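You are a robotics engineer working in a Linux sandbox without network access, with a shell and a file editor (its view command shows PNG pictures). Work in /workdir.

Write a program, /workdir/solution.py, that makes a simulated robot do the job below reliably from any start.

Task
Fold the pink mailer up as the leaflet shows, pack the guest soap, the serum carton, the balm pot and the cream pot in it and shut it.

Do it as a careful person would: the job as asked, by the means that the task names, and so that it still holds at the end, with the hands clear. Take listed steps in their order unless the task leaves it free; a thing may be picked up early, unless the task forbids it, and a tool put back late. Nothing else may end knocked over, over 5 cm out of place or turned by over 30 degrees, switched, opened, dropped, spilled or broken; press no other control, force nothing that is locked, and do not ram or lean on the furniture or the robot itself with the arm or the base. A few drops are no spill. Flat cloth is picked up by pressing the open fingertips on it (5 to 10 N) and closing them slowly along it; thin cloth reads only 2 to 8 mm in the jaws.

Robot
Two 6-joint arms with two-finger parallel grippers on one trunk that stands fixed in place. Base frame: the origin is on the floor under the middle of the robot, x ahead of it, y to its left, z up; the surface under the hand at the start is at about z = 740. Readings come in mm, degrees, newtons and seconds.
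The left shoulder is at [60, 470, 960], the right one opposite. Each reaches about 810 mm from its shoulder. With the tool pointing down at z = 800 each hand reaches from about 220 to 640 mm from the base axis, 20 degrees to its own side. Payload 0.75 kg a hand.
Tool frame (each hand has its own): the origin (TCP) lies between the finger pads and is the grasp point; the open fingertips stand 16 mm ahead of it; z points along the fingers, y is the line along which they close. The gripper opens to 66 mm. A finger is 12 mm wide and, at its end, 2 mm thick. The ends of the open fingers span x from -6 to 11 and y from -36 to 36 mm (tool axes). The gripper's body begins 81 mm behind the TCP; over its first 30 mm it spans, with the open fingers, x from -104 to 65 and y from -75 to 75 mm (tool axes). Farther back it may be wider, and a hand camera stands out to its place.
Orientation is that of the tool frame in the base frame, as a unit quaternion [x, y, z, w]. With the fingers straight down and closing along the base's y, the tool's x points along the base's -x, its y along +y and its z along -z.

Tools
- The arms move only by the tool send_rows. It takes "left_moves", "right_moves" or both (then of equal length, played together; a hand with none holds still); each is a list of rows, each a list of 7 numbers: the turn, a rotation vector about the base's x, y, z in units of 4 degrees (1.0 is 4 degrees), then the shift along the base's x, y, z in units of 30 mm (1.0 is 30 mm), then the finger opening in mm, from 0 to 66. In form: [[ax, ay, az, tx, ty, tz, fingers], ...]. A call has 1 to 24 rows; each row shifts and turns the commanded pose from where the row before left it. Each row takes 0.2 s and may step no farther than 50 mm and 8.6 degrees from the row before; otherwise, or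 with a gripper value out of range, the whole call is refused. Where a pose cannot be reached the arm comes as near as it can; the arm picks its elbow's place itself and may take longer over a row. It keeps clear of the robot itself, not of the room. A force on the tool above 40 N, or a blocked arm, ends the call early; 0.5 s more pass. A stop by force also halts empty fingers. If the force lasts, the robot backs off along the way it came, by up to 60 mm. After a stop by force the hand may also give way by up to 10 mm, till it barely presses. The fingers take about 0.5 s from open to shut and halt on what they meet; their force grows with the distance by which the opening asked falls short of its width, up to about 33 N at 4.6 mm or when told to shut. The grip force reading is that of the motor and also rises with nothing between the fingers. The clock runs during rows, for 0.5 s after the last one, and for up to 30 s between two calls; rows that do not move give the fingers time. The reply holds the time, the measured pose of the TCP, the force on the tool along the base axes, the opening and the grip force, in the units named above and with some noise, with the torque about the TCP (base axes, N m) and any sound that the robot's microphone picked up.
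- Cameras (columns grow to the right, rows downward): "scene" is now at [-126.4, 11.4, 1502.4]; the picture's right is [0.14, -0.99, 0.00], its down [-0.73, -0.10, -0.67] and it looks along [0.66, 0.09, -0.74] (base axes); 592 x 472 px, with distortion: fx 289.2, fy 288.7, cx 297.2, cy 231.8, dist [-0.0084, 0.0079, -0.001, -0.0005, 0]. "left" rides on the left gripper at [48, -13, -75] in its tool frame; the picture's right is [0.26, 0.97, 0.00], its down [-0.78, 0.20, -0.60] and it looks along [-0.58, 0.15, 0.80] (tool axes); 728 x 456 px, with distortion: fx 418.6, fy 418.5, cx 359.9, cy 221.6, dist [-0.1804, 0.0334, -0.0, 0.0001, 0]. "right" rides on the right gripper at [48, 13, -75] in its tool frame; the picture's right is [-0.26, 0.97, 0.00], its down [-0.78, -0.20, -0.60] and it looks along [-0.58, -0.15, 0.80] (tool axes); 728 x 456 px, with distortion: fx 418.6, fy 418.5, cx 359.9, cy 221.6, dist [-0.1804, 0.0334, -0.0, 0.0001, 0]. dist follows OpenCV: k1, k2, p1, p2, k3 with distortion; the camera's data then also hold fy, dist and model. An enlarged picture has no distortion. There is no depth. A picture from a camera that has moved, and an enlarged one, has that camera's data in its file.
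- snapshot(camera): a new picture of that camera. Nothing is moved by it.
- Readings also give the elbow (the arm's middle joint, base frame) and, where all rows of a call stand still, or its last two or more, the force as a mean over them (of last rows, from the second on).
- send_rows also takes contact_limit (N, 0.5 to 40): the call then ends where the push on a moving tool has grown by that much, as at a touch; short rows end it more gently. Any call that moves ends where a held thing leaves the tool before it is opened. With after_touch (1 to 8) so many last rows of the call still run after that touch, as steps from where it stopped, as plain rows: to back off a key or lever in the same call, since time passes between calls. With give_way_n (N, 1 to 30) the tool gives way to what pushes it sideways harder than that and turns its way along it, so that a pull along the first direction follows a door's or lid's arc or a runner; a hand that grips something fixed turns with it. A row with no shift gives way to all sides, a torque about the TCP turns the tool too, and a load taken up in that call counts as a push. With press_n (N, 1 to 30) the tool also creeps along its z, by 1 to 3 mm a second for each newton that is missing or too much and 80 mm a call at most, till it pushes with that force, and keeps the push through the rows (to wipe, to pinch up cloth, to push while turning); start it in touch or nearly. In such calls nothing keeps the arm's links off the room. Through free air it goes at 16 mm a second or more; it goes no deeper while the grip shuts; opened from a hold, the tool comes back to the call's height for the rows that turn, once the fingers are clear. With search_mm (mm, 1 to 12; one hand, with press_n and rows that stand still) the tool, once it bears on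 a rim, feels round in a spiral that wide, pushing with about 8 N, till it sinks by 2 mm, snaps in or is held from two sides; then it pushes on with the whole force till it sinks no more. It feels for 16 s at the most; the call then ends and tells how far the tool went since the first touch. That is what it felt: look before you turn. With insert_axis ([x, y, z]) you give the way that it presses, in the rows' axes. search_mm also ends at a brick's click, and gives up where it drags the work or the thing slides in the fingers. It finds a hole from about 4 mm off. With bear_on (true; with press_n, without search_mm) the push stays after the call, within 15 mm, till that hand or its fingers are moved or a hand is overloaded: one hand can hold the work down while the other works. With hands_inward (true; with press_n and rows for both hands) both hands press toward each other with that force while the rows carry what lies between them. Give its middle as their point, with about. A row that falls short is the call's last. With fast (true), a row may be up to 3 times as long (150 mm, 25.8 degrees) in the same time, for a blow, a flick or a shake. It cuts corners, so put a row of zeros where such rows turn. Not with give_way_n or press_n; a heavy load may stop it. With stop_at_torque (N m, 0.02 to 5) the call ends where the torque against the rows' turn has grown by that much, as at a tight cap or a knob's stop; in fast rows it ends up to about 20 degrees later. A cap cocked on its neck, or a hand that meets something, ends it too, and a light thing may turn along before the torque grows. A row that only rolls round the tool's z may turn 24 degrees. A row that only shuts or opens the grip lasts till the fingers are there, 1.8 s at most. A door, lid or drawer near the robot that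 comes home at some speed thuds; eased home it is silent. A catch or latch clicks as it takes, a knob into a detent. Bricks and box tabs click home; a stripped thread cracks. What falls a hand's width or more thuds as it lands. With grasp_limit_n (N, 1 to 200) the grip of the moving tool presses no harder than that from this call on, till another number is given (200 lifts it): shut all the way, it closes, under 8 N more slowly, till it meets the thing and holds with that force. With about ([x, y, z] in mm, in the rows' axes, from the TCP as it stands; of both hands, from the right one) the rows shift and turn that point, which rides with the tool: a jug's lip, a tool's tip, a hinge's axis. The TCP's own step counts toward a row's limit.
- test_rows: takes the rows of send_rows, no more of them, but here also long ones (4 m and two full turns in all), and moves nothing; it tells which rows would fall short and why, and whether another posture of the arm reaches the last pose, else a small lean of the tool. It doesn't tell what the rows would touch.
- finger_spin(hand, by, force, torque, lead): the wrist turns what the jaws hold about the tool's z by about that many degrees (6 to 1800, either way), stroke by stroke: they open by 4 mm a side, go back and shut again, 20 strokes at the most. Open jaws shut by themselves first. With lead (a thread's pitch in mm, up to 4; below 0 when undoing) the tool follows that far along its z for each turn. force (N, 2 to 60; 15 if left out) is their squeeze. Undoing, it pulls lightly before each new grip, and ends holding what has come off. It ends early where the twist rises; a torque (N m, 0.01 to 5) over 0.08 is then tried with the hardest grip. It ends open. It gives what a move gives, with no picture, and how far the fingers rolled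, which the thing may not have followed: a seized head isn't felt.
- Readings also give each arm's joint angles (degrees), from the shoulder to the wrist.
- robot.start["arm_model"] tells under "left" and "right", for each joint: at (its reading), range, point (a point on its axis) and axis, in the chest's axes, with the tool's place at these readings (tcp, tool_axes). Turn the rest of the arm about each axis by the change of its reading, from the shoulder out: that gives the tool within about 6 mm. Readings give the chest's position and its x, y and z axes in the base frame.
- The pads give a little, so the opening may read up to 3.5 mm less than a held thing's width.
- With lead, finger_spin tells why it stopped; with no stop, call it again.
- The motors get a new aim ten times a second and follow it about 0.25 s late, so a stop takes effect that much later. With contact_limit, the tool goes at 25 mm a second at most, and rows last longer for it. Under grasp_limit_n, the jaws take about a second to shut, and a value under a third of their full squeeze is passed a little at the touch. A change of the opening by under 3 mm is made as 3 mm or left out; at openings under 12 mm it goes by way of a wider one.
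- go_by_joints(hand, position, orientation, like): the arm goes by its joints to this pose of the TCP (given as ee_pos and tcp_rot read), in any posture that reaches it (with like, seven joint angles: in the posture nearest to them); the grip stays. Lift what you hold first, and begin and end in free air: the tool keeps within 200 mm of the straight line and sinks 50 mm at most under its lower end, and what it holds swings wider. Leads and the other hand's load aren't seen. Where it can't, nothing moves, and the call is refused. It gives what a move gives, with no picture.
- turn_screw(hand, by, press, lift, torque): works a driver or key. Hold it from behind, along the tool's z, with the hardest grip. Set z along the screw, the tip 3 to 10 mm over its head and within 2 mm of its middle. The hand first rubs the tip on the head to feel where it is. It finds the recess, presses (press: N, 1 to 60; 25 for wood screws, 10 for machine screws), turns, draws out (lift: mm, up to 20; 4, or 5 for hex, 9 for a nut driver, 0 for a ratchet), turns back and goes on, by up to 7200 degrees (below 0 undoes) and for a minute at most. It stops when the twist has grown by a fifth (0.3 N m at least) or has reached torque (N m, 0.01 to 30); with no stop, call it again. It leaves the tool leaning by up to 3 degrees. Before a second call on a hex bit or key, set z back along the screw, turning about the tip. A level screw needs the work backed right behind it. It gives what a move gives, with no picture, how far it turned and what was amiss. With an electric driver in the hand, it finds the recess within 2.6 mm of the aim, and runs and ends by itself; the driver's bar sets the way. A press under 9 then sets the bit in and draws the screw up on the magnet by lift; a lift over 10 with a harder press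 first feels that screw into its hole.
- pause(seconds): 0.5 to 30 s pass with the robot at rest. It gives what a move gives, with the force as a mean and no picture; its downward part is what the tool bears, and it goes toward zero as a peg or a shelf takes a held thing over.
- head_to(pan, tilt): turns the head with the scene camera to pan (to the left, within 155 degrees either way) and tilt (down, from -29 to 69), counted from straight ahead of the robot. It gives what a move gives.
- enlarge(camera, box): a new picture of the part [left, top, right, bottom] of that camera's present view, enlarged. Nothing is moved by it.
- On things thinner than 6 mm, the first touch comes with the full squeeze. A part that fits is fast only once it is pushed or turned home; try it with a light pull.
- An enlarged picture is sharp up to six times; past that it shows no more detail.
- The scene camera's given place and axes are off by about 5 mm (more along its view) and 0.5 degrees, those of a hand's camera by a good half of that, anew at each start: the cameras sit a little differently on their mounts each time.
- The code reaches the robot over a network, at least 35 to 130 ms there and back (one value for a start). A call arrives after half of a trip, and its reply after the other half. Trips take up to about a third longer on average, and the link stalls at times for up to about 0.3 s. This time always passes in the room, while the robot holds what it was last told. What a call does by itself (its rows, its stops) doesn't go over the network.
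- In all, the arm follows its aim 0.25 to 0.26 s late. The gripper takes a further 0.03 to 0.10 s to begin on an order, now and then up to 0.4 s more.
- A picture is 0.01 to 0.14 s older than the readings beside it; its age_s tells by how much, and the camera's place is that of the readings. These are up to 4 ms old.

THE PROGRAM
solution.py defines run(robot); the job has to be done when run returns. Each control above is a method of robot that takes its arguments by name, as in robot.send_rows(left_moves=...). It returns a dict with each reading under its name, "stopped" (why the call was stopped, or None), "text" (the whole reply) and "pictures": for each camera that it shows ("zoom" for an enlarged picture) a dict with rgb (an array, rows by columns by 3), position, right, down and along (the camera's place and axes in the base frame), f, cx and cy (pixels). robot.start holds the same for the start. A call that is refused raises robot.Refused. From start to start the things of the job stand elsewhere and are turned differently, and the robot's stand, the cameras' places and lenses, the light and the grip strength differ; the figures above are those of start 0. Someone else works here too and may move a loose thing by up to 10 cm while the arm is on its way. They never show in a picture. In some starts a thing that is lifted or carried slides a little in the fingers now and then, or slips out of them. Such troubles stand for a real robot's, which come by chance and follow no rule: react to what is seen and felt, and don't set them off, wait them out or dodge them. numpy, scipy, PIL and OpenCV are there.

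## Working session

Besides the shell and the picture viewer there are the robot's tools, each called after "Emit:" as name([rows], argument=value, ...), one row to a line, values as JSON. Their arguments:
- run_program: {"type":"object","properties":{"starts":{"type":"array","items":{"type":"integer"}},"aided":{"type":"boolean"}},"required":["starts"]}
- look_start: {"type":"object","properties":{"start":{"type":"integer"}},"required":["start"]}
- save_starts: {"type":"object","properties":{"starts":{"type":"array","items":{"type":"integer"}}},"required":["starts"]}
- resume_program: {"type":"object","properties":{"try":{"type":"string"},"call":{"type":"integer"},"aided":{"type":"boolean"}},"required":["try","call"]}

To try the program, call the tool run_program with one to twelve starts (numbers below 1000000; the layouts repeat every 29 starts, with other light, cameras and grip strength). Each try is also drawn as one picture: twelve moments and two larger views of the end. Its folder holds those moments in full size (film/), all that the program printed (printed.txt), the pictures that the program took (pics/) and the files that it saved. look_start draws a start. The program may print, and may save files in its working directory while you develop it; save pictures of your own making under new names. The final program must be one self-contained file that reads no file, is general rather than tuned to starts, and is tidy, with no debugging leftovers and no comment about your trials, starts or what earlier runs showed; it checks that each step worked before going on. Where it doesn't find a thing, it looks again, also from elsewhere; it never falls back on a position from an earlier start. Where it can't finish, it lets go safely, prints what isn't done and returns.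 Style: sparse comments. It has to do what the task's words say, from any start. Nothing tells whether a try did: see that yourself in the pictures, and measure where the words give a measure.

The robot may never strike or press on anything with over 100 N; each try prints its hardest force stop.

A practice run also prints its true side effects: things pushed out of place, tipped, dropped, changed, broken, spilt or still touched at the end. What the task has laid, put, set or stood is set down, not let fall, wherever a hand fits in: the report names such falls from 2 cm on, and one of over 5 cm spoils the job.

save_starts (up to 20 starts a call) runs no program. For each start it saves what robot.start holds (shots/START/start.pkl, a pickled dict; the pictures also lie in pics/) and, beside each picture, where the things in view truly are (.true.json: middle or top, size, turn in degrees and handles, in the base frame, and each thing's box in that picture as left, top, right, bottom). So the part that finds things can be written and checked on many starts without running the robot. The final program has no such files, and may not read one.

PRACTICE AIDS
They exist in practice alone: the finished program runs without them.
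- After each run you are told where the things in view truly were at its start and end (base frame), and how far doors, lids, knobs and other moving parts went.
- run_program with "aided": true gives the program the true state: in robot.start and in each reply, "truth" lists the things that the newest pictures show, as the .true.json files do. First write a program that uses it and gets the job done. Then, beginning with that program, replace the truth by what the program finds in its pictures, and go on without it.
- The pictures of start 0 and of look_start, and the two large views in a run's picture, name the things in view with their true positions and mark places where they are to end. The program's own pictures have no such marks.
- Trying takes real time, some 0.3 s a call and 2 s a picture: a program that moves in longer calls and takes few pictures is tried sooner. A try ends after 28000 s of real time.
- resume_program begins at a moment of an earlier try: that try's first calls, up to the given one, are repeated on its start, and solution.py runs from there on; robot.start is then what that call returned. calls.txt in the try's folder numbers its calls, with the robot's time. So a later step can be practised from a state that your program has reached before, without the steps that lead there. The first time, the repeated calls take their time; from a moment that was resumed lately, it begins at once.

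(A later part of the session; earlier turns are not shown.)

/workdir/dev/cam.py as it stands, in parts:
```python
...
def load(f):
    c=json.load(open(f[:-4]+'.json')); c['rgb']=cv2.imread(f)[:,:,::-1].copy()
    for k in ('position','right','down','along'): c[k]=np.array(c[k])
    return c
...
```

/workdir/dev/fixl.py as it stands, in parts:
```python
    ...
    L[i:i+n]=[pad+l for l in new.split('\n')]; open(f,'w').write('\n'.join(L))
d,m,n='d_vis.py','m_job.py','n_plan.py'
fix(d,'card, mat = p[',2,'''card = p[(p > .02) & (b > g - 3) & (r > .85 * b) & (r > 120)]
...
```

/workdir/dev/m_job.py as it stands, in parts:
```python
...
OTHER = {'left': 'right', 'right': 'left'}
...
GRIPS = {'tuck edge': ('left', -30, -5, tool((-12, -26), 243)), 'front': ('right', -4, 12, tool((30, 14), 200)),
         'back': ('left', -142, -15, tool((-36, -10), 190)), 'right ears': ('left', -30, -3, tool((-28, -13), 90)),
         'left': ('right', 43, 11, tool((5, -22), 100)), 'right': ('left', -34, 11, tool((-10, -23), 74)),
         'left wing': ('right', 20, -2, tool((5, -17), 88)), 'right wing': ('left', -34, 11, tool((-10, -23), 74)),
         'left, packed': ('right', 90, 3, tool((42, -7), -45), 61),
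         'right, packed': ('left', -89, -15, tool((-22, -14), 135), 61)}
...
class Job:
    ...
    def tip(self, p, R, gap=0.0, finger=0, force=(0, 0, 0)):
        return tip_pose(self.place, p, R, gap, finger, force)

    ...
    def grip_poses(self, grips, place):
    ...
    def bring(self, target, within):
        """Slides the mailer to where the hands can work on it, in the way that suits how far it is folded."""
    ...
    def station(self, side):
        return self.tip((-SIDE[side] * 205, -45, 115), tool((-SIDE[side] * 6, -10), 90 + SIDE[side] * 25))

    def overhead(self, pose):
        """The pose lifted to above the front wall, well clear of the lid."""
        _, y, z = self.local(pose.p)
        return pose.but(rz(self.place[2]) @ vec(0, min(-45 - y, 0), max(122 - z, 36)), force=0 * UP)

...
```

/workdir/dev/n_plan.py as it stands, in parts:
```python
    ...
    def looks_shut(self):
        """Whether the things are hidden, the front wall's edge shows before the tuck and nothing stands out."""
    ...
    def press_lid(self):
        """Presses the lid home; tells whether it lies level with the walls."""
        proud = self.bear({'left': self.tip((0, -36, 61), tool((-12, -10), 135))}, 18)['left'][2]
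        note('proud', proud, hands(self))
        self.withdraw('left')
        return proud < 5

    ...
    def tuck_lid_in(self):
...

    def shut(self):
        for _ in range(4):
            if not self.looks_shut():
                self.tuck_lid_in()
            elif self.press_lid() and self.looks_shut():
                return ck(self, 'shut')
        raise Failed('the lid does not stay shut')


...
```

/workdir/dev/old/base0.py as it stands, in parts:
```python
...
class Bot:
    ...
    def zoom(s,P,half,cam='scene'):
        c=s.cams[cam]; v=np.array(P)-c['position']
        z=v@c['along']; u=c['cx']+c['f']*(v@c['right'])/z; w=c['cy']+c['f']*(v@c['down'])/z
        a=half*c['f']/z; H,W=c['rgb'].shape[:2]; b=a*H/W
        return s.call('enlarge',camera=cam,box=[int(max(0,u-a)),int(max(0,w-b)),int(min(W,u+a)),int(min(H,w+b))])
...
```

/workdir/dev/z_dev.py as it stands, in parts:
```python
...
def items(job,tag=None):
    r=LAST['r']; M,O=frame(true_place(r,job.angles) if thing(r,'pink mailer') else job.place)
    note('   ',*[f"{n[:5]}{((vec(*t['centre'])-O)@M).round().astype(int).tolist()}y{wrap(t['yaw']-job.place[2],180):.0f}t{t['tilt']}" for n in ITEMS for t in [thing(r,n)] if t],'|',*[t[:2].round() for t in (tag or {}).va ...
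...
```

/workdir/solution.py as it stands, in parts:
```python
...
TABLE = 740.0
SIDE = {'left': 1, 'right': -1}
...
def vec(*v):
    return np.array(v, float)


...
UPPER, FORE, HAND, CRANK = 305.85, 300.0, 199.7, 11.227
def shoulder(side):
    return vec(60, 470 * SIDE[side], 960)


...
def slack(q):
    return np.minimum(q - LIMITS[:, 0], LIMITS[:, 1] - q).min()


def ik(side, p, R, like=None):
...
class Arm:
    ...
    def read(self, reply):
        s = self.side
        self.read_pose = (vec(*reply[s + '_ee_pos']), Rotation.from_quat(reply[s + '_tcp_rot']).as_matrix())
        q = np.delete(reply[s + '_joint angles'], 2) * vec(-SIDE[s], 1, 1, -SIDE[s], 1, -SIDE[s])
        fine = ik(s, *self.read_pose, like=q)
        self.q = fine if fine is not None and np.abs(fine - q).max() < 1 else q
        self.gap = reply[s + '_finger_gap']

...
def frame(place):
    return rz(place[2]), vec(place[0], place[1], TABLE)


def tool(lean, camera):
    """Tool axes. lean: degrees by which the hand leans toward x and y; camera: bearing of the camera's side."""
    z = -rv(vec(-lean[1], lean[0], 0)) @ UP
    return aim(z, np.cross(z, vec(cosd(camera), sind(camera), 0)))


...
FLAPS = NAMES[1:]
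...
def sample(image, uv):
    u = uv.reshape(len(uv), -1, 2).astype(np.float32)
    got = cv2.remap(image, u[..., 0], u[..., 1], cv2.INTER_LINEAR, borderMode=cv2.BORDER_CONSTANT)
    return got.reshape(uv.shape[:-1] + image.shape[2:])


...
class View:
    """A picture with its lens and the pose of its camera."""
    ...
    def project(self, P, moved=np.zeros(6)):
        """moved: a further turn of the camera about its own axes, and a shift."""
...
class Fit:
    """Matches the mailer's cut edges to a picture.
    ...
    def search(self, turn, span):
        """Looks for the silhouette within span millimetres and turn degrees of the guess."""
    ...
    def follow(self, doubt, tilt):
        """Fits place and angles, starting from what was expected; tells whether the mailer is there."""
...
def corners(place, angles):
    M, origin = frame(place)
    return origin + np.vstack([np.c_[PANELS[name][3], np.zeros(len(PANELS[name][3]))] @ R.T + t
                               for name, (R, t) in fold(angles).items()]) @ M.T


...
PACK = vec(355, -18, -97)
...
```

```bash
cd /workdir; ls shots | tr '\n' ' '; ls shots/0 shots/0/pics; sed -n 895,1160p solution.py
```

```text
0 1 10 1000 1001 1002 1003 1004 1005 1006 1007 1008 1009 1010 1011 1012 1013 1014 1015 1016 1017 1018 1019 1020 1021 1022 1023 1024 1025 1026 1027 1028 1029 1030 1031 1032 1033 1034 1035 1036 1037 1038 1039 1040 1041 1042 1043 1044 1045 1046 1047 1048 1049 1050 1051 1052 1053 1054 1055 1056 1057 1058 1059 1060 1061 1062 1063 1064 1065 1066 1067 1068 1069 1070 1071 1072 1073 1074 1075 1076 1077 1078 1079 11 12 13 14 15 16 17 18 19 2 20 21 22 23 24 25 26 27 28 3 4 5 6 7 8 9 shots/0:
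pics
start.pkl

shots/0/pics:
000_left.json
000_left.png
000_left.true.json
000_right.json
000_right.png
000_right.true.json
000_scene.json
000_scene.png
000_scene.true.json


# ---------------------------------------------------------------- the job

OTHER = {'left': 'right', 'right': 'left'}
WORK = vec(385, -110, -120)
SQUARE = vec(360, -135, -90)
ACROSS = vec(400, 0, -105)
ROLL = {'left': vec(360, -100, -90), 'right': ACROSS}
PACK = vec(355, -18, -97)
HUB = vec(325, 250, TABLE + 90)
# name: its place in the box, and the hand's lean and turn there
SLOTS = {'guest soap': ((46, -6), (-9, -8), -3), 'serum carton': ((-54, -4), (9, -13), 5),
         'balm pot': ((-10, 26), (-5, -22), 17), 'cream pot': ((-7, -22), (-1, 0), 0)}
# what is worked on: the hand that holds the mailer down meanwhile, where, and its axes
GRIPS = {'tuck edge': ('left', -30, -5, tool((-12, -26), 243)), 'front': ('right', -4, 12, tool((30, 14), 200)),
         'back': ('left', -142, -15, tool((-36, -10), 190)), 'right ears': ('left', -30, -3, tool((-28, -13), 90)),
         'left': ('right', 43, 11, tool((5, -22), 100)), 'right': ('left', -34, 11, tool((-10, -23), 74)),
         'left wing': ('right', 20, -2, tool((5, -17), 88)), 'right wing': ('left', -34, 11, tool((-10, -23), 74)),
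         'left, packed': ('right', 90, 3, tool((42, -7), -45), 61),
         'right, packed': ('left', -89, -15, tool((-22, -14), 135), 61)}
CREASE = 280.0
FINGERS = np.array([(u * (5.5 + .325 * d), v * np.interp(d, (0, 16, 36, 51, 66), (2, 7.5, 17, 23, 26)), -d)
                    for d in range(0, 67, 2) for u in (-1, 1) for v in (-1, 1)])


def natural(side, P):
    """Tool axes for a fingertip at P: upright, or leaning back as far as the reach needs."""
    back = unit((shoulder(side) - P)[:2])
    for lean in range(0, 41, 2):
        R = tool(lean * back, atand(back[1], back[0]))
        if np.linalg.norm(P - (HAND + 16.5) * R[:, 2] - shoulder(side)) < 565:
            return R


def steps(first, last, step):
    return np.linspace(first, last, int(abs(last - first) / step) + 2)[1:]


def kept(angle):
    """The bend that a crease keeps from a fold to this angle."""
    return .58 * (angle - 13)


def insist(complaint, done, attempt, tries=3):
    for _ in range(tries):
        if done():
            return
        attempt()
    if not done():
        raise Failed(complaint)


class Job:
    def __init__(self, body):
        self.body, self.site = body, WORK
        self.eye = self.fit = self.grip = self.way_back = None
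        self.place, self.angles = vec(380, -100, -90), dict.fromkeys(FLAPS, 0.0)
        self.creased, self.fixed, self.stowed, self.tries = set(), set(), set(), Counter()

    def locate(self, *loose):
        """Finds the mailer anew; the loose flaps may be well off the angles expected."""
        doubt = {name: 0 if name in self.fixed else 10 if name in loose else 2 if angle else .7
                 for name, angle in self.angles.items()}
        held = any(arm.goal.force[2] < -10 for arm in self.body.arms.values())
        for turn, span in ((0, 25), (36, 130), (180, 330)):
            fit = Fit(self.eye.view(corners(self.place, self.angles), span), self.place, self.angles)
            if turn:
                fit.search(turn, span)
            if fit.follow(doubt, 0 if held else .7):
                break
        else:
            raise Stopped('the mailer is not to be seen')
        self.fit, self.place = fit, fit.x[6:9].copy()
        self.angles = {name: angle if abs(angle) > 2.5 or name in loose or self.angles[name] else 0.0
                       for name, angle in zip(FLAPS, fit.x[10:])}

    def seek(self, *loose):
        """Finds the mailer wherever it lies; if the head does not, the hands look from their sides."""
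        for side in (None, *SIDE):
            if side:
                view = self.look_across(side, 340, 220 * SIDE[side] - 80)
            else:
                view = self.eye.view(corners(self.place, self.angles), 330)
            fit = Fit(view, self.place, self.angles)
            fit.search(180, 330)
            self.place = fit.x[6:9]
            with suppress(Stopped):
                return self.locate(*loose)
        raise Stopped('the mailer is not to be seen')

    def expect(self, angles, *loose):
        self.angles.update(angles)
        self.locate(*angles, *loose)

    def away_from(self, target, within):
        off = target - self.place
        return np.hypot(off[0], off[1]) > within or abs(off[2]) > within / 3

    def confirm(self):
        before = self.place
        self.locate()
        if self.away_from(before, 15):
            raise Stopped('the mailer has moved')

    def tip(self, p, R, gap=0.0, finger=0, force=(0, 0, 0)):
        return tip_pose(self.place, p, R, gap, finger, force)

    def goal(self, side):
        return self.body.arms[side].goal

    def travel(self, poses, height=110):
        """Takes the hands up, across and to straight above the poses."""
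        def raised(p):
            return p.but(max(0, TABLE + height - p.p[2]) * UP, force=0 * UP)
        low = {s: raised(self.goal(s)) for s in poses if self.goal(s).p[2] < TABLE + height - 5}
        if low:
            self.body.go(low)
        self.body.swing({s: raised(p) for s, p in poses.items()})

    def bear(self, poses, force):
        """Brings shut fingertips down on the card and presses with them; tells how much higher they found it."""
        if self.angles['back'] > 40:
            for side in poses:
                self.body.go({side: self.outside(side, self.goal(side))})
                self.body.swing({side: self.station(side)})
            self.body.swing({s: self.overhead(p) for s, p in poses.items()})
        else:
            self.travel(poses)
        self.body.go({s: p.but((0, 0, 8)) for s, p in poses.items()}, rest=1)
        self.body.settle(*poses, within=2)
        self.body.go({s: [p, p.but(force=-14 * UP)] for s, p in poses.items()}, step=3, rest=1)
        found = {s: self.body.arms[s].miss()[2] * UP for s in poses}
        self.body.go({s: [p.but(found[s], force=-f * UP) for f in (14, force)] for s, p in poses.items()}, rest=1)
        return found

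    def grip_poses(self, grips, place):
        M, origin = frame(place)
        poses = {}
        for side, (x, y, *axes) in grips.items():
            P = origin + M @ vec(x, y, axes[1] if len(axes) > 1 else CARD)
            R = M @ axes[0] if axes else natural(side, P)
            if R is None or P[0] < 262 and not axes:
                return None
            poses[side] = Pose(P - 16.5 * R[:, 2], R)
        return poses

    def slide(self, grips, target, force=20):
        self.let_go()
        count = int(max(np.linalg.norm((target - self.place)[:2]) / 10, abs(target - self.place)[2] / 3, 3))
        stages = [self.grip_poses(grips, p) for p in np.linspace(self.place, target, count + 1)]
        if not all(stages):
            raise Failed('the mailer lies out of reach')
        found = self.bear(stages[0], force)
        paths = {}
        for s in grips:
            track = [step[s].but(found[s]) for step in stages]
            paths[s] = [b.but(force=.4 * force * unit(b.p - a.p) - force * UP) for a, b in zip(track, track[1:])]
            paths[s] += [paths[s][-1], track[-1].but(force=-force * UP)]
        self.body.go(paths)
        self.place = target.copy()
        self.withdraw(*grips)
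        self.locate()

    def bring(self, target, within):
        """Slides the mailer to where the hands can work on it, in the way that suits how far it is folded."""
        self.site, flat = target, {'left': (-130, -15), 'right': (125, 20)}

        def attempt():
            if self.angles['left wing'] > 60:
                return self.slide({s: GRIPS[OTHER[s] + ', packed'][1:] for s in SIDE}, target)
            if self.angles['right front ear'] > 70 and self.angles['front'] > 78:
                return self.shift('left' if self.place[1] > -60 else 'right', target)
            if self.angles['back'] > 40:
                return self.slide({'left': (-128, -5, tool((-10, -16), 135)),
                                   'right': (125, -5, tool((-8, -8), 62))}, target)
            shift = (target - self.place - (0, 10, 0)) * (1, 1, 0)
            part = next((t for t in np.linspace(0, 1, 6) if self.grip_poses(flat, self.place + t * shift)), 1)
            if part > 0:
                return self.slide({'right': (45, 25)}, self.place + min(1, part + .2) * shift)
            return self.slide(flat, target)

        insist('the mailer does not slide into place', lambda: not self.away_from(target, within), attempt, 5)

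    def on(self, panel, x, y, off=0.0, **angles):
        """A point of a panel, off its middle plane toward the inside, and the panel's axes."""
        R, t = fold({**self.angles, **{k.replace('_', ' '): v for k, v in angles.items()}})[panel]
        return R @ vec(x, y, CARD / 2 + off) + t, R

    def hold(self, work):
        """Has the mailer held down as this work needs it."""
        side, *grip = GRIPS[work]
        self.bring(self.site, 20)
        if self.grip != (side, work):
            self.let_go()
            self.grip = side, work
            self.bear(self.grip_poses({side: grip}, self.place), 21)
            self.confirm()

    def clamp(self, side):
        """Holds the box by its front wall."""
        if self.grip != (side, 'wall'):
            self.let_go()
            k, body = SIDE[side], self.body
            pose = self.tip((-k * 43, -56.5, 42), tool((-k * 33, 0), 90 + k * 90), 30)
            self.enter(side, pose.but(-55 * pose.R[:, 2]))
            body.settle(side)
            body.go({side: pose}, step=12, rest=1)
            self.grip = side, 'wall'
            body.play({side: [pose.but(gap=0)] * 5})
            if not 1 < body.arms[side].gap < 5:
                raise Stopped('the front wall is not in the fingers')
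            body.go({side: pose.but(gap=0, force=-11 * UP)}, rest=1)
            self.confirm()

    def shift(self, side, target):
        """Slides the box by its front wall."""
        self.clamp(side)
        held, (M, origin) = self.goal(side), frame(self.place)
        moved = frame(target)[0] @ M.T
        there = Pose(frame(target)[1] + moved @ (held.p - origin), moved @ held.R, 0, held.force)
        self.body.go({side: [held.but(force=-3 * UP), there.but(force=-3 * UP), there]}, step=10, turn=3, rest=1)
        self.place = target.copy()
        self.locate()

    def let_go(self):
        if self.grip:
            (side, work), self.grip = self.grip, None
            if work == 'wall':
                free = self.goal(side).but(force=0 * UP)
                self.body.go({side: [free] + [free.but(gap=30)] * 3 + [free.but(-45 * free.R[:, 2], 30)]})
            self.withdraw(side)

    def station(self, side):
        return self.tip((-SIDE[side] * 205, -45, 115), tool((-SIDE[side] * 6, -10), 90 + SIDE[side] * 25))

    def overhead(self, pose):
        """The pose lifted to above the front wall, well clear of the lid."""
        _, y, z = self.local(pose.p)
        return pose.but(rz(self.place[2]) @ vec(0, min(-45 - y, 0), max(122 - z, 36)), force=0 * UP)

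    def withdraw(self, *sides):
        """Takes hands up from the mailer and along the front wall to their own sides."""
        free = {s: self.goal(s).but(force=0 * UP) for s in sides}
        self.body.go({s: [p, p.but(frame(self.place)[0] @ vec(0, -10, 35)), self.overhead(p)] for s, p in free.items()})
        self.body.swing({s: self.station(s) for s in sides})

    def brace(self, side, force):
        """The holding hand's pose, pushing back against a force of the other hand."""
        held = self.goal(side)
        return held.but(force=held.force[2] * UP - .6 * force * vec(1, 1, 0))

    def lifter(self, panel, along, camera, lean=(0, 0), skew=0.0):
        """Makes poses for a finger on the outside of a wall, by angle and distance from its crease."""
        out = vec(*PANELS[panel][2], 0)
        axis = np.abs(np.cross(UP, out))
        hinge = vec(*PANELS[panel][1], CARD / 2) + along * axis

        def at(angle, r, tilt, push=0, lift=0, down=0, deep=0, gap=62, finger=1):
            R = rv(tilt * np.cross(UP, out)) @ tool(lean, camera)
            way, inward = cosd(angle) * out + sind(angle) * UP, cosd(angle) * UP - sind(angle) * out
            return self.tip(hinge + r * way - CARD / 2 * inward + deep * R[:, 2], R, gap,
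                            finger * np.sign(R[:, 1] @ out), lift * inward - push * unit(way + skew * axis) - down * UP)
        return at

    def flick(self, side, at, r, push, lift, angles):
```

```bash
cd /workdir; cat > tmp/edge.py <<'E'
import sys,glob,json,pickle
sys.path.insert(0,'/workdir')
from solution import *
for s in range(29):
    st=pickle.load(open(f'/workdir/shots/{s}/start.pkl','rb'))
    v=View(st['pictures']['scene'])
    xs=np.arange(160,420,2.)
    P=np.array([[(x,y,TABLE) for x in xs] for y in range(-400,300,20)])
    m=(sample(v.tone,v.project(P))<-.5)
    fr=m.mean(0)
    tr={t['name']:t for t in json.load(open(f'/workdir/shots/{s}/pics/000_scene.true.json')).get('things',[])} if 0 else None
    print(s, xs[np.argmax(fr>.45)], end=' | ')
E
python3 tmp/edge.py; echo; sed -n 1410,1450p solution.py; grep -n "class Eye" -A45 solution.py
```

```text
0 226.0 | 1 230.0 | 2 224.0 | 3 214.0 | 4 216.0 | 5 246.0 | 6 224.0 | 7 216.0 | 8 340.0 | 9 230.0 | 10 238.0 | 11 216.0 | 12 362.0 | 13 222.0 | 14 212.0 | 15 226.0 | 16 222.0 | 17 236.0 | 18 226.0 | 19 230.0 | 20 262.0 | 21 210.0 | 22 222.0 | 23 214.0 | 24 232.0 | 25 230.0 | 26 238.0 | 27 212.0 | 28 226.0 | 
        load = frame(self.place)[0] @ vec(0, 2.5, -3)
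        self.sweep('left', [pose(a, 0).but(force=min(1, (a - start) / 13) * load) for a in steps(start, top, 4)])
        self.sweep('left', [pose(a, 0) for a in steps(top, kept(top), 6)])
        body.play({'left': [pose(kept(top), 30)] * 2})
        body.go({'left': pose(kept(top), 30, 45)})
        self.expect({'tuck': kept(top)}, 'lid')

    def close_lid(self):
        """One finger steers the tuck in behind the front wall, the other brings the lid down."""
        body, M = self.body, frame(self.place)[0]

        def axes(tilt):
            return rx(tilt) @ tool((np.interp(tilt, (-12, 40), (-32, -10)), 0), 180)

        def tilted(lid):
            return np.interp(lid, (0, 22, 70), (-12, -6, 35))

        def steering(tuck, tilt, load):
            R = axes(tilt)
            p = self.against('tuck', 0, 260, R, 0, 50, -np.sign(R[:, 1] @ rx(tilt)[:, 1]), tuck=tuck)
            return p.but(force=-6 * np.clip(load, 0, 1) * M @ self.on('lid', 0, 0)[1][:, 1])

        def corner(lid, tilt, load, gap=None):
            R, across = axes(tilt), rx(tilt)[:, 1]
            T, A = self.on('tuck', 0, 258, -CARD / 2, lid=lid, tuck=116)
            P, B = self.on('lid', 0, 200, -CARD / 2, lid=lid)
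            gap = gap or (P - T) @ B[:, 2] / (across @ B[:, 2])
            return self.tip(T, R, gap, -np.sign(R[:, 1] @ across), 4.5 * (A[:, 2] + np.clip(load, 0, 1) * B[:, 2]))

        def pressing(lid, y, tilt, gap, force):
            R = axes(tilt)
            P, A = self.on('lid', 0, y, -CARD / 2, lid=lid)
            return self.tip(P, R, gap, np.sign(R[1, 1]), force * A[:, 2])

        lid, tuck = self.angles['lid'], self.angles['tuck']
        first = steering(tuck - 20, 55, 0)
        self.travel({'left': first.but(M @ vec(0, -30, 25))}, 240)
        body.go({'left': first}, rest=1)
        self.sweep('left', [steering(a, 55, (a - tuck) / 12) for a in steps(tuck - 20, 114, 7)]
                   + [corner(lid, t, 0, 50) for t in steps(55, tilted(lid), 5)])
        self.angles.update(lid=45.0, tuck=52.0)  # should it spring up again
672:class Eye:
673-    """The scene camera. The head stays where it is put, so that one correction of its pose serves throughout."""
674-
675-    def __init__(self, body):
676-        self.body = body
677-        body.call('head_to', pan=0, tilt=52)
678-        self.whole = View(body.look('scene'))
679-        self.whole.cast = View(body.look('scene', self.whole.box(ZONES[0], 0))).cast
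680-
681-    def view(self, points, margin):
682-        view = View(self.body.look('scene', self.whole.box(points, margin)))
683-        view.R, view.t, view.cast = self.whole.R, self.whole.t, self.whole.cast
684-        return view
685-
686-    def align(self, place):
687-        """Corrects the pose by the flat blank, whose place is known; tells whether it was seen there."""
688-        fit = Fit(self.view(corners(place, {}), 45), place, dict.fromkeys(FLAPS, 0))
689-        fit.search(3, 32)
690-        fit.x[3:5] = place[:2] - fit.x[6:8]
691-        fit.x[6:9] = fit.guess[6:9] = place
692-        fit.refine(np.r_[.6, .6, .6, 7, 7, 7, np.zeros(20)], (14, 10, 6, 4, 2, 2))
693-        shown, lacking = fit.tally(fit.x)
694-        if shown.sum() < 100 or lacking.sum() > .15 * shown.sum():
695-            return False
696-        self.whole.R, self.whole.t = self.whole.R @ rv(fit.x[:3]), self.whole.t + fit.x[3:6]
697-        return True
698-
699-
700-def camera_over_blank(view, place):
701-    """The camera's pose in the frame of the flat blank and the weight of that finding; None if it isn't seen."""
702-    fit = Fit(view, place, dict.fromkeys(FLAPS, 0))
703-    fit.search(12, 90)
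704-    fit.refine(np.r_[5, 5, 5, 30, 30, 30, np.zeros(20)], (16, 12, 8, 5, 3, 2, 2))
705-    shown, lacking = fit.tally(fit.x)
706-    if shown.sum() < 80 or lacking.sum() > .3 * shown.sum():
707-        return None
708-    M, origin = frame(fit.x[6:9])
709-    axes = np.eye(6)
710-    axes[3:, 3:] = M
711-    return (view.t + fit.x[3:6] - origin) @ M, M.T @ view.R @ rv(fit.x[:3]), axes.T @ fit.info @ axes
712-
713-
714-# ---------------------------------------------------------------- calibration
715-
716-def hand_camera(side, q, given, offset, base, mount):
717-    """True pose of a hand's camera from its given pose."""
```

```bash
cd /workdir; sed -n 40,400p solution.py
```

```text
def cosd(a):
    return np.cos(np.radians(a))


def atand(y, x):
    return np.degrees(np.arctan2(y, x))


def wrap(a, period=360):
    return (a + period / 2) % period - period / 2


def rv(v):
    return cv2.Rodrigues(np.radians(np.asarray(v, float)))[0]


def logr(R):
    return np.degrees(Rotation.from_matrix(R).as_rotvec())


def rx(a):
    c, s = cosd(a), sind(a)
    return np.array([[1, 0, 0], [0, c, -s], [0, s, c]])


def ry(a):
    c, s = cosd(a), sind(a)
    return np.array([[c, 0, s], [0, 1, 0], [-s, 0, c]])


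def rz(a):
    c, s = cosd(a), sind(a)
    return np.array([[c, -s, 0], [s, c, 0], [0, 0, 1]])


def aim(z, y):
    """Tool axes with the fingers along z, closing as nearly along y as they can."""
    z = unit(z)
    y = unit(np.asarray(y, float) - z * np.dot(y, z))
    return np.stack([np.cross(y, z), y, z], 1)


# ---------------------------------------------------------------- kinematics

LIMITS = np.array([[-175, 175], [-104, 70], [2, 178], [-175, 175], [-105, 126], [-175, 175]], float)
UPPER, FORE, HAND, CRANK = 305.85, 300.0, 199.7, 11.227


def shoulder(side):
    return vec(60, 470 * SIDE[side], 960)


def chain(side, q):
    """TCP, tool axes, and a point and the direction of each joint's axis."""
    S, R1 = shoulder(side), rz(q[0])
    R2 = R1 @ ry(q[1])
    R3 = R2 @ ry(q[2])
    R4 = R3 @ rz(q[3])
    R = R4 @ ry(q[4]) @ rz(q[5])
    E = S + R2 @ vec(59.55, 0, 300)
    W = E + FORE * R3[:, 2]
    return (W + HAND * R[:, 2], R, np.array([S, S, E, W, W, W]),
            np.array([UP, R1[:, 1], R1[:, 1], R3[:, 2], R4[:, 1], R[:, 2]]))


def fk(side, q):
    return chain(side, q)[:2]


def postures(side, p, R):
    W = p - HAND * R[:, 2] - shoulder(side)
    d = np.linalg.norm(W)
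    if not 60 < d < UPPER + FORE - 1:
        return []
    q1 = atand(W[1], W[0])
    lift = np.degrees(np.arccos((UPPER ** 2 + d * d - FORE ** 2) / (2 * UPPER * d)))
    q2 = atand(np.hypot(W[0], W[1]), W[2]) - lift - CRANK
    q3 = np.degrees(np.arccos((d * d - UPPER ** 2 - FORE ** 2) / (2 * UPPER * FORE))) + CRANK
    M = (rz(q1) @ ry(q2 + q3)).T @ R
    q5 = np.degrees(np.arccos(np.clip(M[2, 2], -1, 1)))
    return [vec(q1, q2, q3, atand(s * M[1, 2], s * M[0, 2]), s * q5, atand(s * M[2, 1], -s * M[2, 0]))
            for s in (1, -1)]


def slack(q):
    return np.minimum(q - LIMITS[:, 0], LIMITS[:, 1] - q).min()


def ik(side, p, R, like=None):
    found = postures(side, p, R)
    if not found:
        return None
    if like is None:
        return found[0]
    return min((like + wrap(q - like) for q in found), key=lambda q: np.abs(q - like).sum())


def gravity(side, q):
    p, R, P, A = chain(side, q)
    S, E, W = P[0], P[2], P[3]
    centres = np.array([S + .68 * (E - S), E + .35 * (W - E), E + .83 * (W - E), W + 45 * R[:, 2],
                        p + R @ vec(-22, 0, -105)])
    carried = np.triu(np.ones((6, 6)))[:, 1:] * vec(.83, .30, .37, .12, .59)
    arm = carried @ centres - carried.sum(1)[:, None] * P
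    return 9.81e-3 * (A[:, 1] * arm[:, 0] - A[:, 0] * arm[:, 1])


# ---------------------------------------------------------------- motion

STIFFNESS = vec(1.3, 4.6, 3.96, 1.2, 1.7, 1e3)
PLAY = vec(.29, 0, 0, .08, .09, .3)
PLAY_PER_LOAD = vec(.13, .105, .145, .35, .25, 0)
SAG = vec(0, -.18, -.18, -.7, -.45, 0)


class Pose:
    """A true pose of the TCP, the finger opening and the force that the tool is to exert."""

    def __init__(self, p, R, gap=0.0, force=(0, 0, 0)):
        self.p, self.R, self.gap, self.force = np.array(p, float), R, gap, np.array(force, float)

    def but(self, shift=(0, 0, 0), gap=None, force=None):
        return Pose(self.p + shift, self.R, self.gap if gap is None else gap,
                    self.force if force is None else force)

    def toward(self, other, t):
        return Pose(self.p + t * (other.p - self.p), rv(t * logr(other.R @ self.R.T)) @ self.R,
                    self.gap + t * (other.gap - self.gap), self.force + t * (other.force - self.force))


class Arm:
    """Turns true poses into rows, allowing for the joints' offsets, sag, play and give."""

    def __init__(self, side, reply):
        self.side = side
        self.offset, self.base, self.mount = np.zeros(6), np.zeros(3), np.zeros(6)
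        self.read(reply)
        self.resync()

    def read(self, reply):
        s = self.side
        self.read_pose = (vec(*reply[s + '_ee_pos']), Rotation.from_quat(reply[s + '_tcp_rot']).as_matrix())
        q = np.delete(reply[s + '_joint angles'], 2) * vec(-SIDE[s], 1, 1, -SIDE[s], 1, -SIDE[s])
        fine = ik(s, *self.read_pose, like=q)
        self.q = fine if fine is not None and np.abs(fine - q).max() < 1 else q
        self.gap = reply[s + '_finger_gap']

    def resync(self, command=None):
        self.command = command or self.read_pose
        self.goal = Pose(*self.pose(), gap=float(np.clip(self.gap, 0, 66)))
        self.want, self.target = self.q.copy(), self.q.copy()
        self.way, self.bias = np.zeros(6), np.zeros(6)

    def pose(self, q=None):
        p, R = fk(self.side, (self.q if q is None else q) + self.offset)
        return p + self.base, R

    def joints(self, goal, like=None):
        """Readings for a pose; at the end of its reach the hand may be turned a little from it."""
        p, R, S = goal.p - self.base, goal.R, shoulder(self.side)
        over = np.linalg.norm(p - HAND * R[:, 2] - S) - 596
        q = ik(self.side, p, rv(np.clip(over / 3, 0, 10) * unit(np.cross(R[:, 2], p - S))) @ R, like)
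        if q is None or slack((q - self.offset) * (1, 1, 1, 1, 1, .95)) < 0:
            raise Stopped('the %s arm cannot reach %s' % (self.side, goal.p.round()))
        return np.clip(q - self.offset, -173, 173)

    def miss(self):
        return self.pose()[0] - self.goal.p

    def row(self, goal):
        q = self.joints(goal, self.target + self.offset)
        p, _, P, A = chain(self.side, q + self.offset)
        moved, self.target = q - self.target, q
        weight, push = gravity(self.side, q + self.offset), np.cross(A, p - P) @ goal.force / 1000
        want = self.target + push / STIFFNESS
        strained = want - self.want - moved
        self.way = np.clip(self.way + np.where(np.abs(moved) > .05, moved, moved + strained) / .04, -1, 1)
        self.want = want
        play = PLAY + PLAY_PER_LOAD * np.abs(weight - push)
        p, R = fk(self.side, want + self.bias + SAG * weight + play * self.way)
        shift, turn = p - self.command[0], logr(R @ self.command[1].T)
        part = min(1, 49 / (np.linalg.norm(shift) + 1e-9), 8.5 / (np.linalg.norm(turn) + 1e-9))
        self.command = (self.command[0] + part * shift, rv(part * turn) @ self.command[1])
        self.goal = goal
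        return [*(part * turn / 4), *(part * shift / 30), float(np.clip(goal.gap, 0, 66))]

    def learn(self, gain=.3):
        """The robot's commanded pose drifts; a rest in free air shows where to."""
        (p, R), (p0, R0) = self.read_pose, fk(self.side, self.target + self.bias)
        self.command = (self.command[0] + gain * (p - p0), rv(gain * logr(R @ R0.T)) @ self.command[1])

    def trim(self):
        short = self.target - self.q
        self.bias += short * np.where(short * self.way > 0, .9, .4)
        self.want = self.want - short * (np.abs(short) > .06)


class Body:
    def __init__(self, robot):
        self.robot, self.laden, self.clicks = robot, False, 0
        self.arms = {s: Arm(s, robot.start) for s in SIDE}

    def call(self, name, **args):
        try:
            reply = getattr(self.robot, name)(**args)
        except self.robot.Refused as refusal:
            raise Stopped(str(refusal))
        self.clicks += sum(line.count('click') for line in reply['text'].split('\n') if 'heard' in line)
        if 'left_ee_pos' in reply:
            for arm in self.arms.values():
                arm.read(reply)
        return reply

    def look(self, camera, box=None):
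        if box is None:
            return self.call('snapshot', camera=camera)['pictures'][camera]
        return self.call('enlarge', camera=camera, box=[int(b) for b in box])['pictures']['zoom']

    def play(self, tracks, **options):
        """Sends dense poses, one to a row."""
        for s, track in tracks.items():
            q = self.arms[s].target
            for pose in track:
                q = self.arms[s].joints(pose, q + self.arms[s].offset)
        count = max(len(t) for t in tracks.values())
        for first in range(0, count, 24):
            rows, commands = {s: [] for s in tracks}, []
            for i in range(first, min(count, first + 24)):
                for s, t in tracks.items():
                    rows[s].append(self.arms[s].row(t[min(i, len(t) - 1)]))
                commands.append({s: arm.command for s, arm in self.arms.items()})
            while commands:
                reply = self.call('send_rows', **{s + '_moves': r for s, r in rows.items()}, **options)
                trouble = reply['stopped'] or next((l for l in reply['text'].split('\n') if 'out of reach' in l), None)
                if not trouble:
                    break
                row = re.search(r'row (\d+)', trouble)
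                done = min(int(row[1]), len(commands)) if row else len(commands)
                if 'held thing' not in trouble or self.laden:
                    self.laden &= 'held thing' not in trouble
                    for arm in self.arms.values():
                        arm.resync()
                    raise Stopped(trouble)
                for s, command in commands[done - 1].items():
                    self.command(s, *command)
                rows, commands = {s: r[done:] for s, r in rows.items()}, commands[done:]

    def command(self, side, p, R):
        self.call('go_by_joints', hand=side, position=p.tolist(),
                  orientation=Rotation.from_matrix(R).as_quat().tolist())

    def go(self, paths, step=25, turn=6, rest=0, **options):
        """Straight lines through the poses; the hands keep time with each other."""
        if not paths:
            return
        paths = {s: [self.arms[s].goal] + (p if isinstance(p, list) else [p]) for s, p in paths.items()}
        tracks = {s: [] for s in paths}
        for i in range(1, max(len(p) for p in paths.values())):
            legs = {s: (p[min(i - 1, len(p) - 1)], p[min(i, len(p) - 1)]) for s, p in paths.items()}
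            n = max(max(1, np.linalg.norm(b.p - a.p) / step, np.linalg.norm(logr(b.R @ a.R.T)) / turn,
                        np.linalg.norm(b.force - a.force) / 5) for a, b in legs.values())
            n = int(np.ceil(n - 1e-6))
            for s, (a, b) in legs.items():
                tracks[s] += [a.toward(b, (k + 1) / n) for k in range(n)]
        self.play({s: t + t[-1:] * rest for s, t in tracks.items()}, **options)

    def swing(self, goals):
        """Joint by joint through free air."""
        ends = {s: (self.arms[s].target, self.arms[s].joints(g)) for s, g in goals.items()}
        n = 1
        while True:
            tracks = {s: [Pose(*self.arms[s].pose(a + (b - a) * k / n), goals[s].gap) for k in range(n + 1)]
                      for s, (a, b) in ends.items()}
            if all(np.linalg.norm(v.p - u.p) < 36 and np.linalg.norm(logr(v.R @ u.R.T)) < 7.5
                   for t in tracks.values() for u, v in zip(t, t[1:])):
                break
            n += 1 + n // 8
        for s in goals:
            self.arms[s].bias[:] = 0
        self.play({s: t[1:] + t[-1:] for s, t in tracks.items()})
        for s in goals:
            self.arms[s].learn()

    def settle(self, *sides, within=1.1, tries=3):
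        """Trims out what the hands still miss in free air."""
        for _ in range(tries):
            off = [self.arms[s] for s in sides if np.linalg.norm(self.arms[s].miss()) > within]
            if not off:
                break
            for arm in off:
                arm.trim()
            self.play({arm.side: [arm.goal] * 2 for arm in off})

    def home(self, side, pose):
        """Goes there by an absolute command, so that the commanded pose is known from now on."""
        self.command(side, pose.p, pose.R)
        self.arms[side].resync((pose.p, pose.R))


# ---------------------------------------------------------------- the mailer
# Its frame: origin under the middle of the base, x along it to the right, y to the back.

CARD = 2.8


def mirrored(half):
    return half + [(-x, y) for x, y in half[::-1]]


def panels():
    """name: (parent, a point of the crease, the way out from it, outline), all in the flat blank."""
    ear = [(90, 60.1), (138.8, 60.1), (142.5, 63.8), (142.5, 96.6), (117.7, 110.5), (90, 112.2)]
    found = {
        'base': (None, (0, 0), (0, 1), mirrored([(93.3, -56.5), (93.3, 56.5)])),
        'front': ('base', (0, -56.5), (0, -1),
                  mirrored([(90, -56.5), (90, -114.3), (11, -114.3), (9.5, -108.8), (5.5, -104.8), (.1, -103.3)])),
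        'back': ('base', (0, 56.5), (0, 1), mirrored([(90, 56.5), (90, 114.7)])),
        'lid': ('back', (0, 114.7), (0, 1), mirrored([(82.3, 114.7), (82.3, 223.9)])),
        'tuck': ('lid', (0, 223.9), (0, 1),
                 mirrored([(77.4, 223.9), (77.4, 254), (75.7, 262.3), (70.6, 269.7), (64, 274), (55.5, 275.8)]))}
    for side, k in SIDE.items():
        for name, parent, crease, outline in (
                ('front ear', 'front', 90, [(x, -y) for x, y in ear]),
                ('back ear', 'back', 90, ear),
                ('outer', 'base', 93.3, [(93.3, -57.8), (151.4, -57.8), (151.4, 57.8), (93.3, 57.8)]),
                ('top', side + ' outer', 151.4, [(151.4, -53.9), (158.2, -53.6), (158.2, 53.6), (151.4, 53.9)]),
                ('inner', side + ' top', 158.2, [(158.2, -53.6), (214.4, -50.6), (214.4, 50.6), (158.2, 53.6)]),
                ('wing', 'lid', 82.3, [(82.3, 117.8), (90.2, 119), (98.5, 122.9), (107, 129.5), (115, 138.4),
                                       (123, 149.7), (131, 163.5), (131, 200.1), (82.3, 217.2)])):
            found[side + ' ' + name] = (parent, (-k * crease, 0), (-k, 0), [(-k * x, y) for x, y in outline])
    return found


PANELS = panels()


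def fold(angles):
    """For each panel, the turn and shift that take it from the flat blank to its place."""
    frames = {}
    for name, (parent, crease, out, _) in PANELS.items():
        if parent is None:
            frames[name] = (np.eye(3), np.zeros(3))
            continue
        R0, t0 = frames[parent]
        R, c = rv(angles.get(name, 0) * vec(out[1], -out[0], 0)), vec(*crease, CARD / 2)
        frames[name] = (R0 @ R, t0 + R0 @ (c - R @ c))
    return frames


def frame(place):
    return rz(place[2]), vec(place[0], place[1], TABLE)


def tool(lean, camera):
    """Tool axes. lean: degrees by which the hand leans toward x and y; camera: bearing of the camera's side."""
    z = -rv(vec(-lean[1], lean[0], 0)) @ UP
    return aim(z, np.cross(z, vec(cosd(camera), sind(camera), 0)))
```

```bash
cd /workdir; cat > tmp/edge.py <<'E'
import sys,glob,json,pickle
sys.path.insert(0,'/workdir')
from solution import *
from PIL import Image
for d in sorted(glob.glob('/workdir/runs/10[68]_start*')):
    fs=sorted(glob.glob(d+'/pics/*zoom.png'))
    if not fs: continue
    pic=json.load(open(fs[-1][:-3]+'json')); pic['rgb']=np.array(Image.open(fs[-1]).convert('RGB'))
    v=View(pic)
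    angles, sure = dict.fromkeys(FLAPS, 90.0), dict.fromkeys(FLAPS, 0)
    fit=Fit(v,PACK,angles); fit.search(6,40); ok=fit.follow(sure,0)
    M,o=frame(fit.x[6:9])
    out=[]
    for y in (-70,-76,-82,-90):
        strip=o+np.array([(x,y,0) for x in range(-90,91,6)])@M.T
        t=sample(v.tone,v.project(strip))
        out.append((round(float(np.mean(t<-.4)),2),round(float(t.max()),2)))
    print(d[-13:],ok,fit.x[6:9].round(),out)
E
python3 tmp/edge.py
```

```text
108_start2024 True [ 340.  -17. -101.] [(1.0, -1.0), (1.0, -1.0), (1.0, -0.94), (1.0, -1.0)]
108_start2025 True [ 353.  -12. -100.] [(1.0, -0.96), (1.0, -0.95), (1.0, -0.92), (1.0, -0.93)]
108_start2026 True [ 341.  -22. -100.] [(1.0, -0.86), (1.0, -0.93), (1.0, -0.94), (1.0, -0.92)]
108_start2027 True [346. -12. -98.] [(1.0, -0.96), (1.0, -0.95), (1.0, -1.0), (1.0, -0.8)]
108_start2028 True [345. -11. -99.] [(1.0, -0.8), (1.0, -0.82), (1.0, -0.89), (1.0, -0.9)]
108_start2029 True [339. -23. -97.] [(0.06, 0.0), (0.03, 0.0), (0.1, 0.0), (0.1, 0.0)]
108_start2030 True [ 340.  -16. -100.] [(1.0, -0.91), (1.0, -0.9), (1.0, -0.91), (1.0, -0.97)]
108_start2031 True [344. -25. -99.] [(1.0, -1.0), (1.0, -1.0), (1.0, -0.94), (1.0, -0.93)]
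108_start2032 True [347.  -2. -98.] [(1.0, -0.89), (1.0, -0.89), (1.0, -0.97), (1.0, -1.0)]
108_start2033 True [357. -11. -99.] [(1.0, -0.82), (1.0, -0.85), (1.0, -0.85), (1.0, -0.9)]
108_start2034 True [342.  -7. -99.] [(1.0, -0.92), (1.0, -0.93), (1.0, -0.92), (1.0, -0.94)]
108_start2035 True [350. -15. -99.] [(1.0, -0.9), (1.0, -0.93), (1.0, -0.97), (1.0, -0.49)]
```

```bash
cd /workdir; cp -r dev dev_bak_108; cp solution.py tmp/solution_108.py; cd dev; python3 - <<'E'
s=open('n_plan.py').read()
old='''    def shut(self):
        for _ in range(4):
            if not self.looks_shut():
                self.tuck_lid_in()
            elif self.press_lid() and self.looks_shut():
                return ck(self, 'shut')
'''
new='''    def at_edge(self):
        """Whether the table ends at or under the front wall."""
        M, origin = frame(self.place)
        view = self.eye.view(corners(self.place, self.angles), 50)
        strip = origin + np.array([(x, -78, 0) for x in range(-90, 91, 6)]) @ M.T
        return np.mean(sample(view.tone, view.project(strip)) < -.4) < .8

    def shut(self):
        for _ in range(4):
            if not self.looks_shut():
                self.tuck_lid_in()
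                continue
            if self.at_edge():
                self.bring(INWARD, 15)
            if self.press_lid() and self.looks_shut():
                return ck(self, 'shut')
'''
assert old in s
open('n_plan.py','w').write(s.replace(old,new))
s=open('m_job.py').read()
old='PACK = vec(355, -18, -97)\n'
assert old in s
open('m_job.py','w').write(s.replace(old,old+'INWARD = vec(400, -18, -97)\n'))
E
python3 fin.py; diff ../tmp/solution_108.py ../solution.py; grep -n "def outside" -A10 ../solution.py; grep -n "def local" -A5 ../solution.py; grep -n "^PARK" -A3 ../solution.py; sed -n 1450,1475p ../solution.py
cd ..; python3 - <<'E'
from solution import *
for place in (PACK,INWARD,INWARD+(15,0,0),INWARD+(15,-15,-5),INWARD+(15,15,5)):
    j=Job.__new__(Job); j.place=place
    g=j.grip_poses({s: GRIPS[OTHER[s] + ', packed'][1:] for s in SIDE},place)
    ps=[(s,p) for s,p in g.items()]+[(s,j.overhead(p)) for s,p in g.items()]+[(s,j.station(s)) for s in SIDE]
    t=j.tip((0, -36, 61), tool((-12, -10), 135)); ps+=[('left',t),('left',j.overhead(t))]
    print([(int(np.linalg.norm(p.p-HAND*p.R[:,2]-shoulder(s))),int(slack(ik(s,p.p,p.R)))) for s,p in ps])
E
```

```text
undefined set()
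unused {'run', '__init__', '_'}
self undefined set()
1904 lines; long: []
904a905
> INWARD = vec(400, -18, -97)
1871a1873,1879
>     def at_edge(self):
>         """Whether the table ends at or under the front wall."""
>         M, origin = frame(self.place)
>         view = self.eye.view(corners(self.place, self.angles), 50)
>         strip = origin + np.array([(x, -78, 0) for x in range(-90, 91, 6)]) @ M.T
>         return np.mean(sample(view.tone, view.project(strip)) < -.4) < .8
> 
1876c1884,1887
<             elif self.press_lid() and self.looks_shut():
---
>                 continue
>             if self.at_edge():
>                 self.bring(INWARD, 15)
>             if self.press_lid() and self.looks_shut():
1280:    def outside(self, side, pose):
1281-        """The pose shifted to beyond the hand's own end of the mailer, where it can turn clear of the lid."""
1282-        M, origin = frame(self.place)
1283-        x, y, z = (pose.p - origin) @ M
1284-        x = -SIDE[side] * max(235 if y > -30 else 200, abs(x))
1285-        return Pose(origin + M @ vec(x, np.clip(y, -50, 90), max(z, 90)), pose.R, pose.gap)
1286-
1287-    def enter(self, side, pose, way=(50, 0, 20)):
1288-        """Comes in from outside, at last along this way (outward, backward, upward from the pose)."""
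1289-        self.body.go({side: self.outside(side, self.goal(side))})
1290-        self.body.swing({side: self.outside(side, pose)})
1465:    def local(self, P):
1466-        M, origin = frame(self.place)
1467-        return (P - origin) @ M
1468-
1469-    def clearance(self, points, inside):
1470-        """How far points of a hand that works inside or outside the open box keep from it."""
748:PARK = {s: Pose(vec(330, 450 * k, 1060), DOWN, 66) for s, k in SIDE.items()}
749-
750-
751-def survey_poses(side, place):
                   + [corner(lid, t, 0, 50) for t in steps(55, tilted(lid), 5)])
        self.angles.update(lid=45.0, tuck=52.0)  # should it spring up again
        self.sweep('left', [corner(a, tilted(a), (a - lid) / 12) for a in steps(lid, 69, 4)])
        body.go({'left': [pressing(70, 189, 35, 40, 4), pressing(72, 192, 18, 62, 5)],
                 'right': self.brace('right', 0 * UP)}, turn=4)
        body.go({'left': [pressing(80, 192, 14, 62, 8), pressing(90, 192, 10, 62, 10), pressing(90, 192, 10, 62, 16)]},
                step=4, rest=2)
        free = self.goal('left').but(force=0 * UP)
        body.go({'left': [free, free.but(60 * UP)]})

    def hand_view(self, side):
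        arm, view = self.body.arms[side], View(self.body.look(side))
        view.t, view.R = hand_camera(side, arm.q, (view.t, view.R), arm.offset, arm.base, arm.mount)
        return view

    def local(self, P):
        M, origin = frame(self.place)
        return (P - origin) @ M

    def clearance(self, points, inside):
        """How far points of a hand that works inside or outside the open box keep from it."""
        x, y, z = self.local(points).T
        if inside:
            return np.min([np.maximum(z - 61, np.minimum(86 - np.abs(x), 55 + y)), 55 - y,
                           np.max([77 - np.abs(x), 8 - y, z - 162], 0)])
        return np.max([np.abs(x) - 96, np.abs(y) - 58, z - np.where(y < 0, 61, 220)], 0).min()
[(401, 44), (331, 47), (390, 52), (306, 47), (364, 60), (318, 50), (493, 32), (496, 36)]
[(430, 40), (365, 43), (417, 48), (337, 54), (395, 55), (346, 56), (515, 28), (517, 32)]
[(441, 38), (377, 42), (427, 46), (348, 53), (406, 53), (356, 58), (523, 26), (525, 31)]
[(460, 35), (355, 44), (444, 43), (330, 52), (429, 47), (341, 55), (534, 24), (535, 28)]
[(423, 41), (400, 39), (411, 49), (368, 50), (386, 57), (374, 58), (513, 28), (516, 32)]
```

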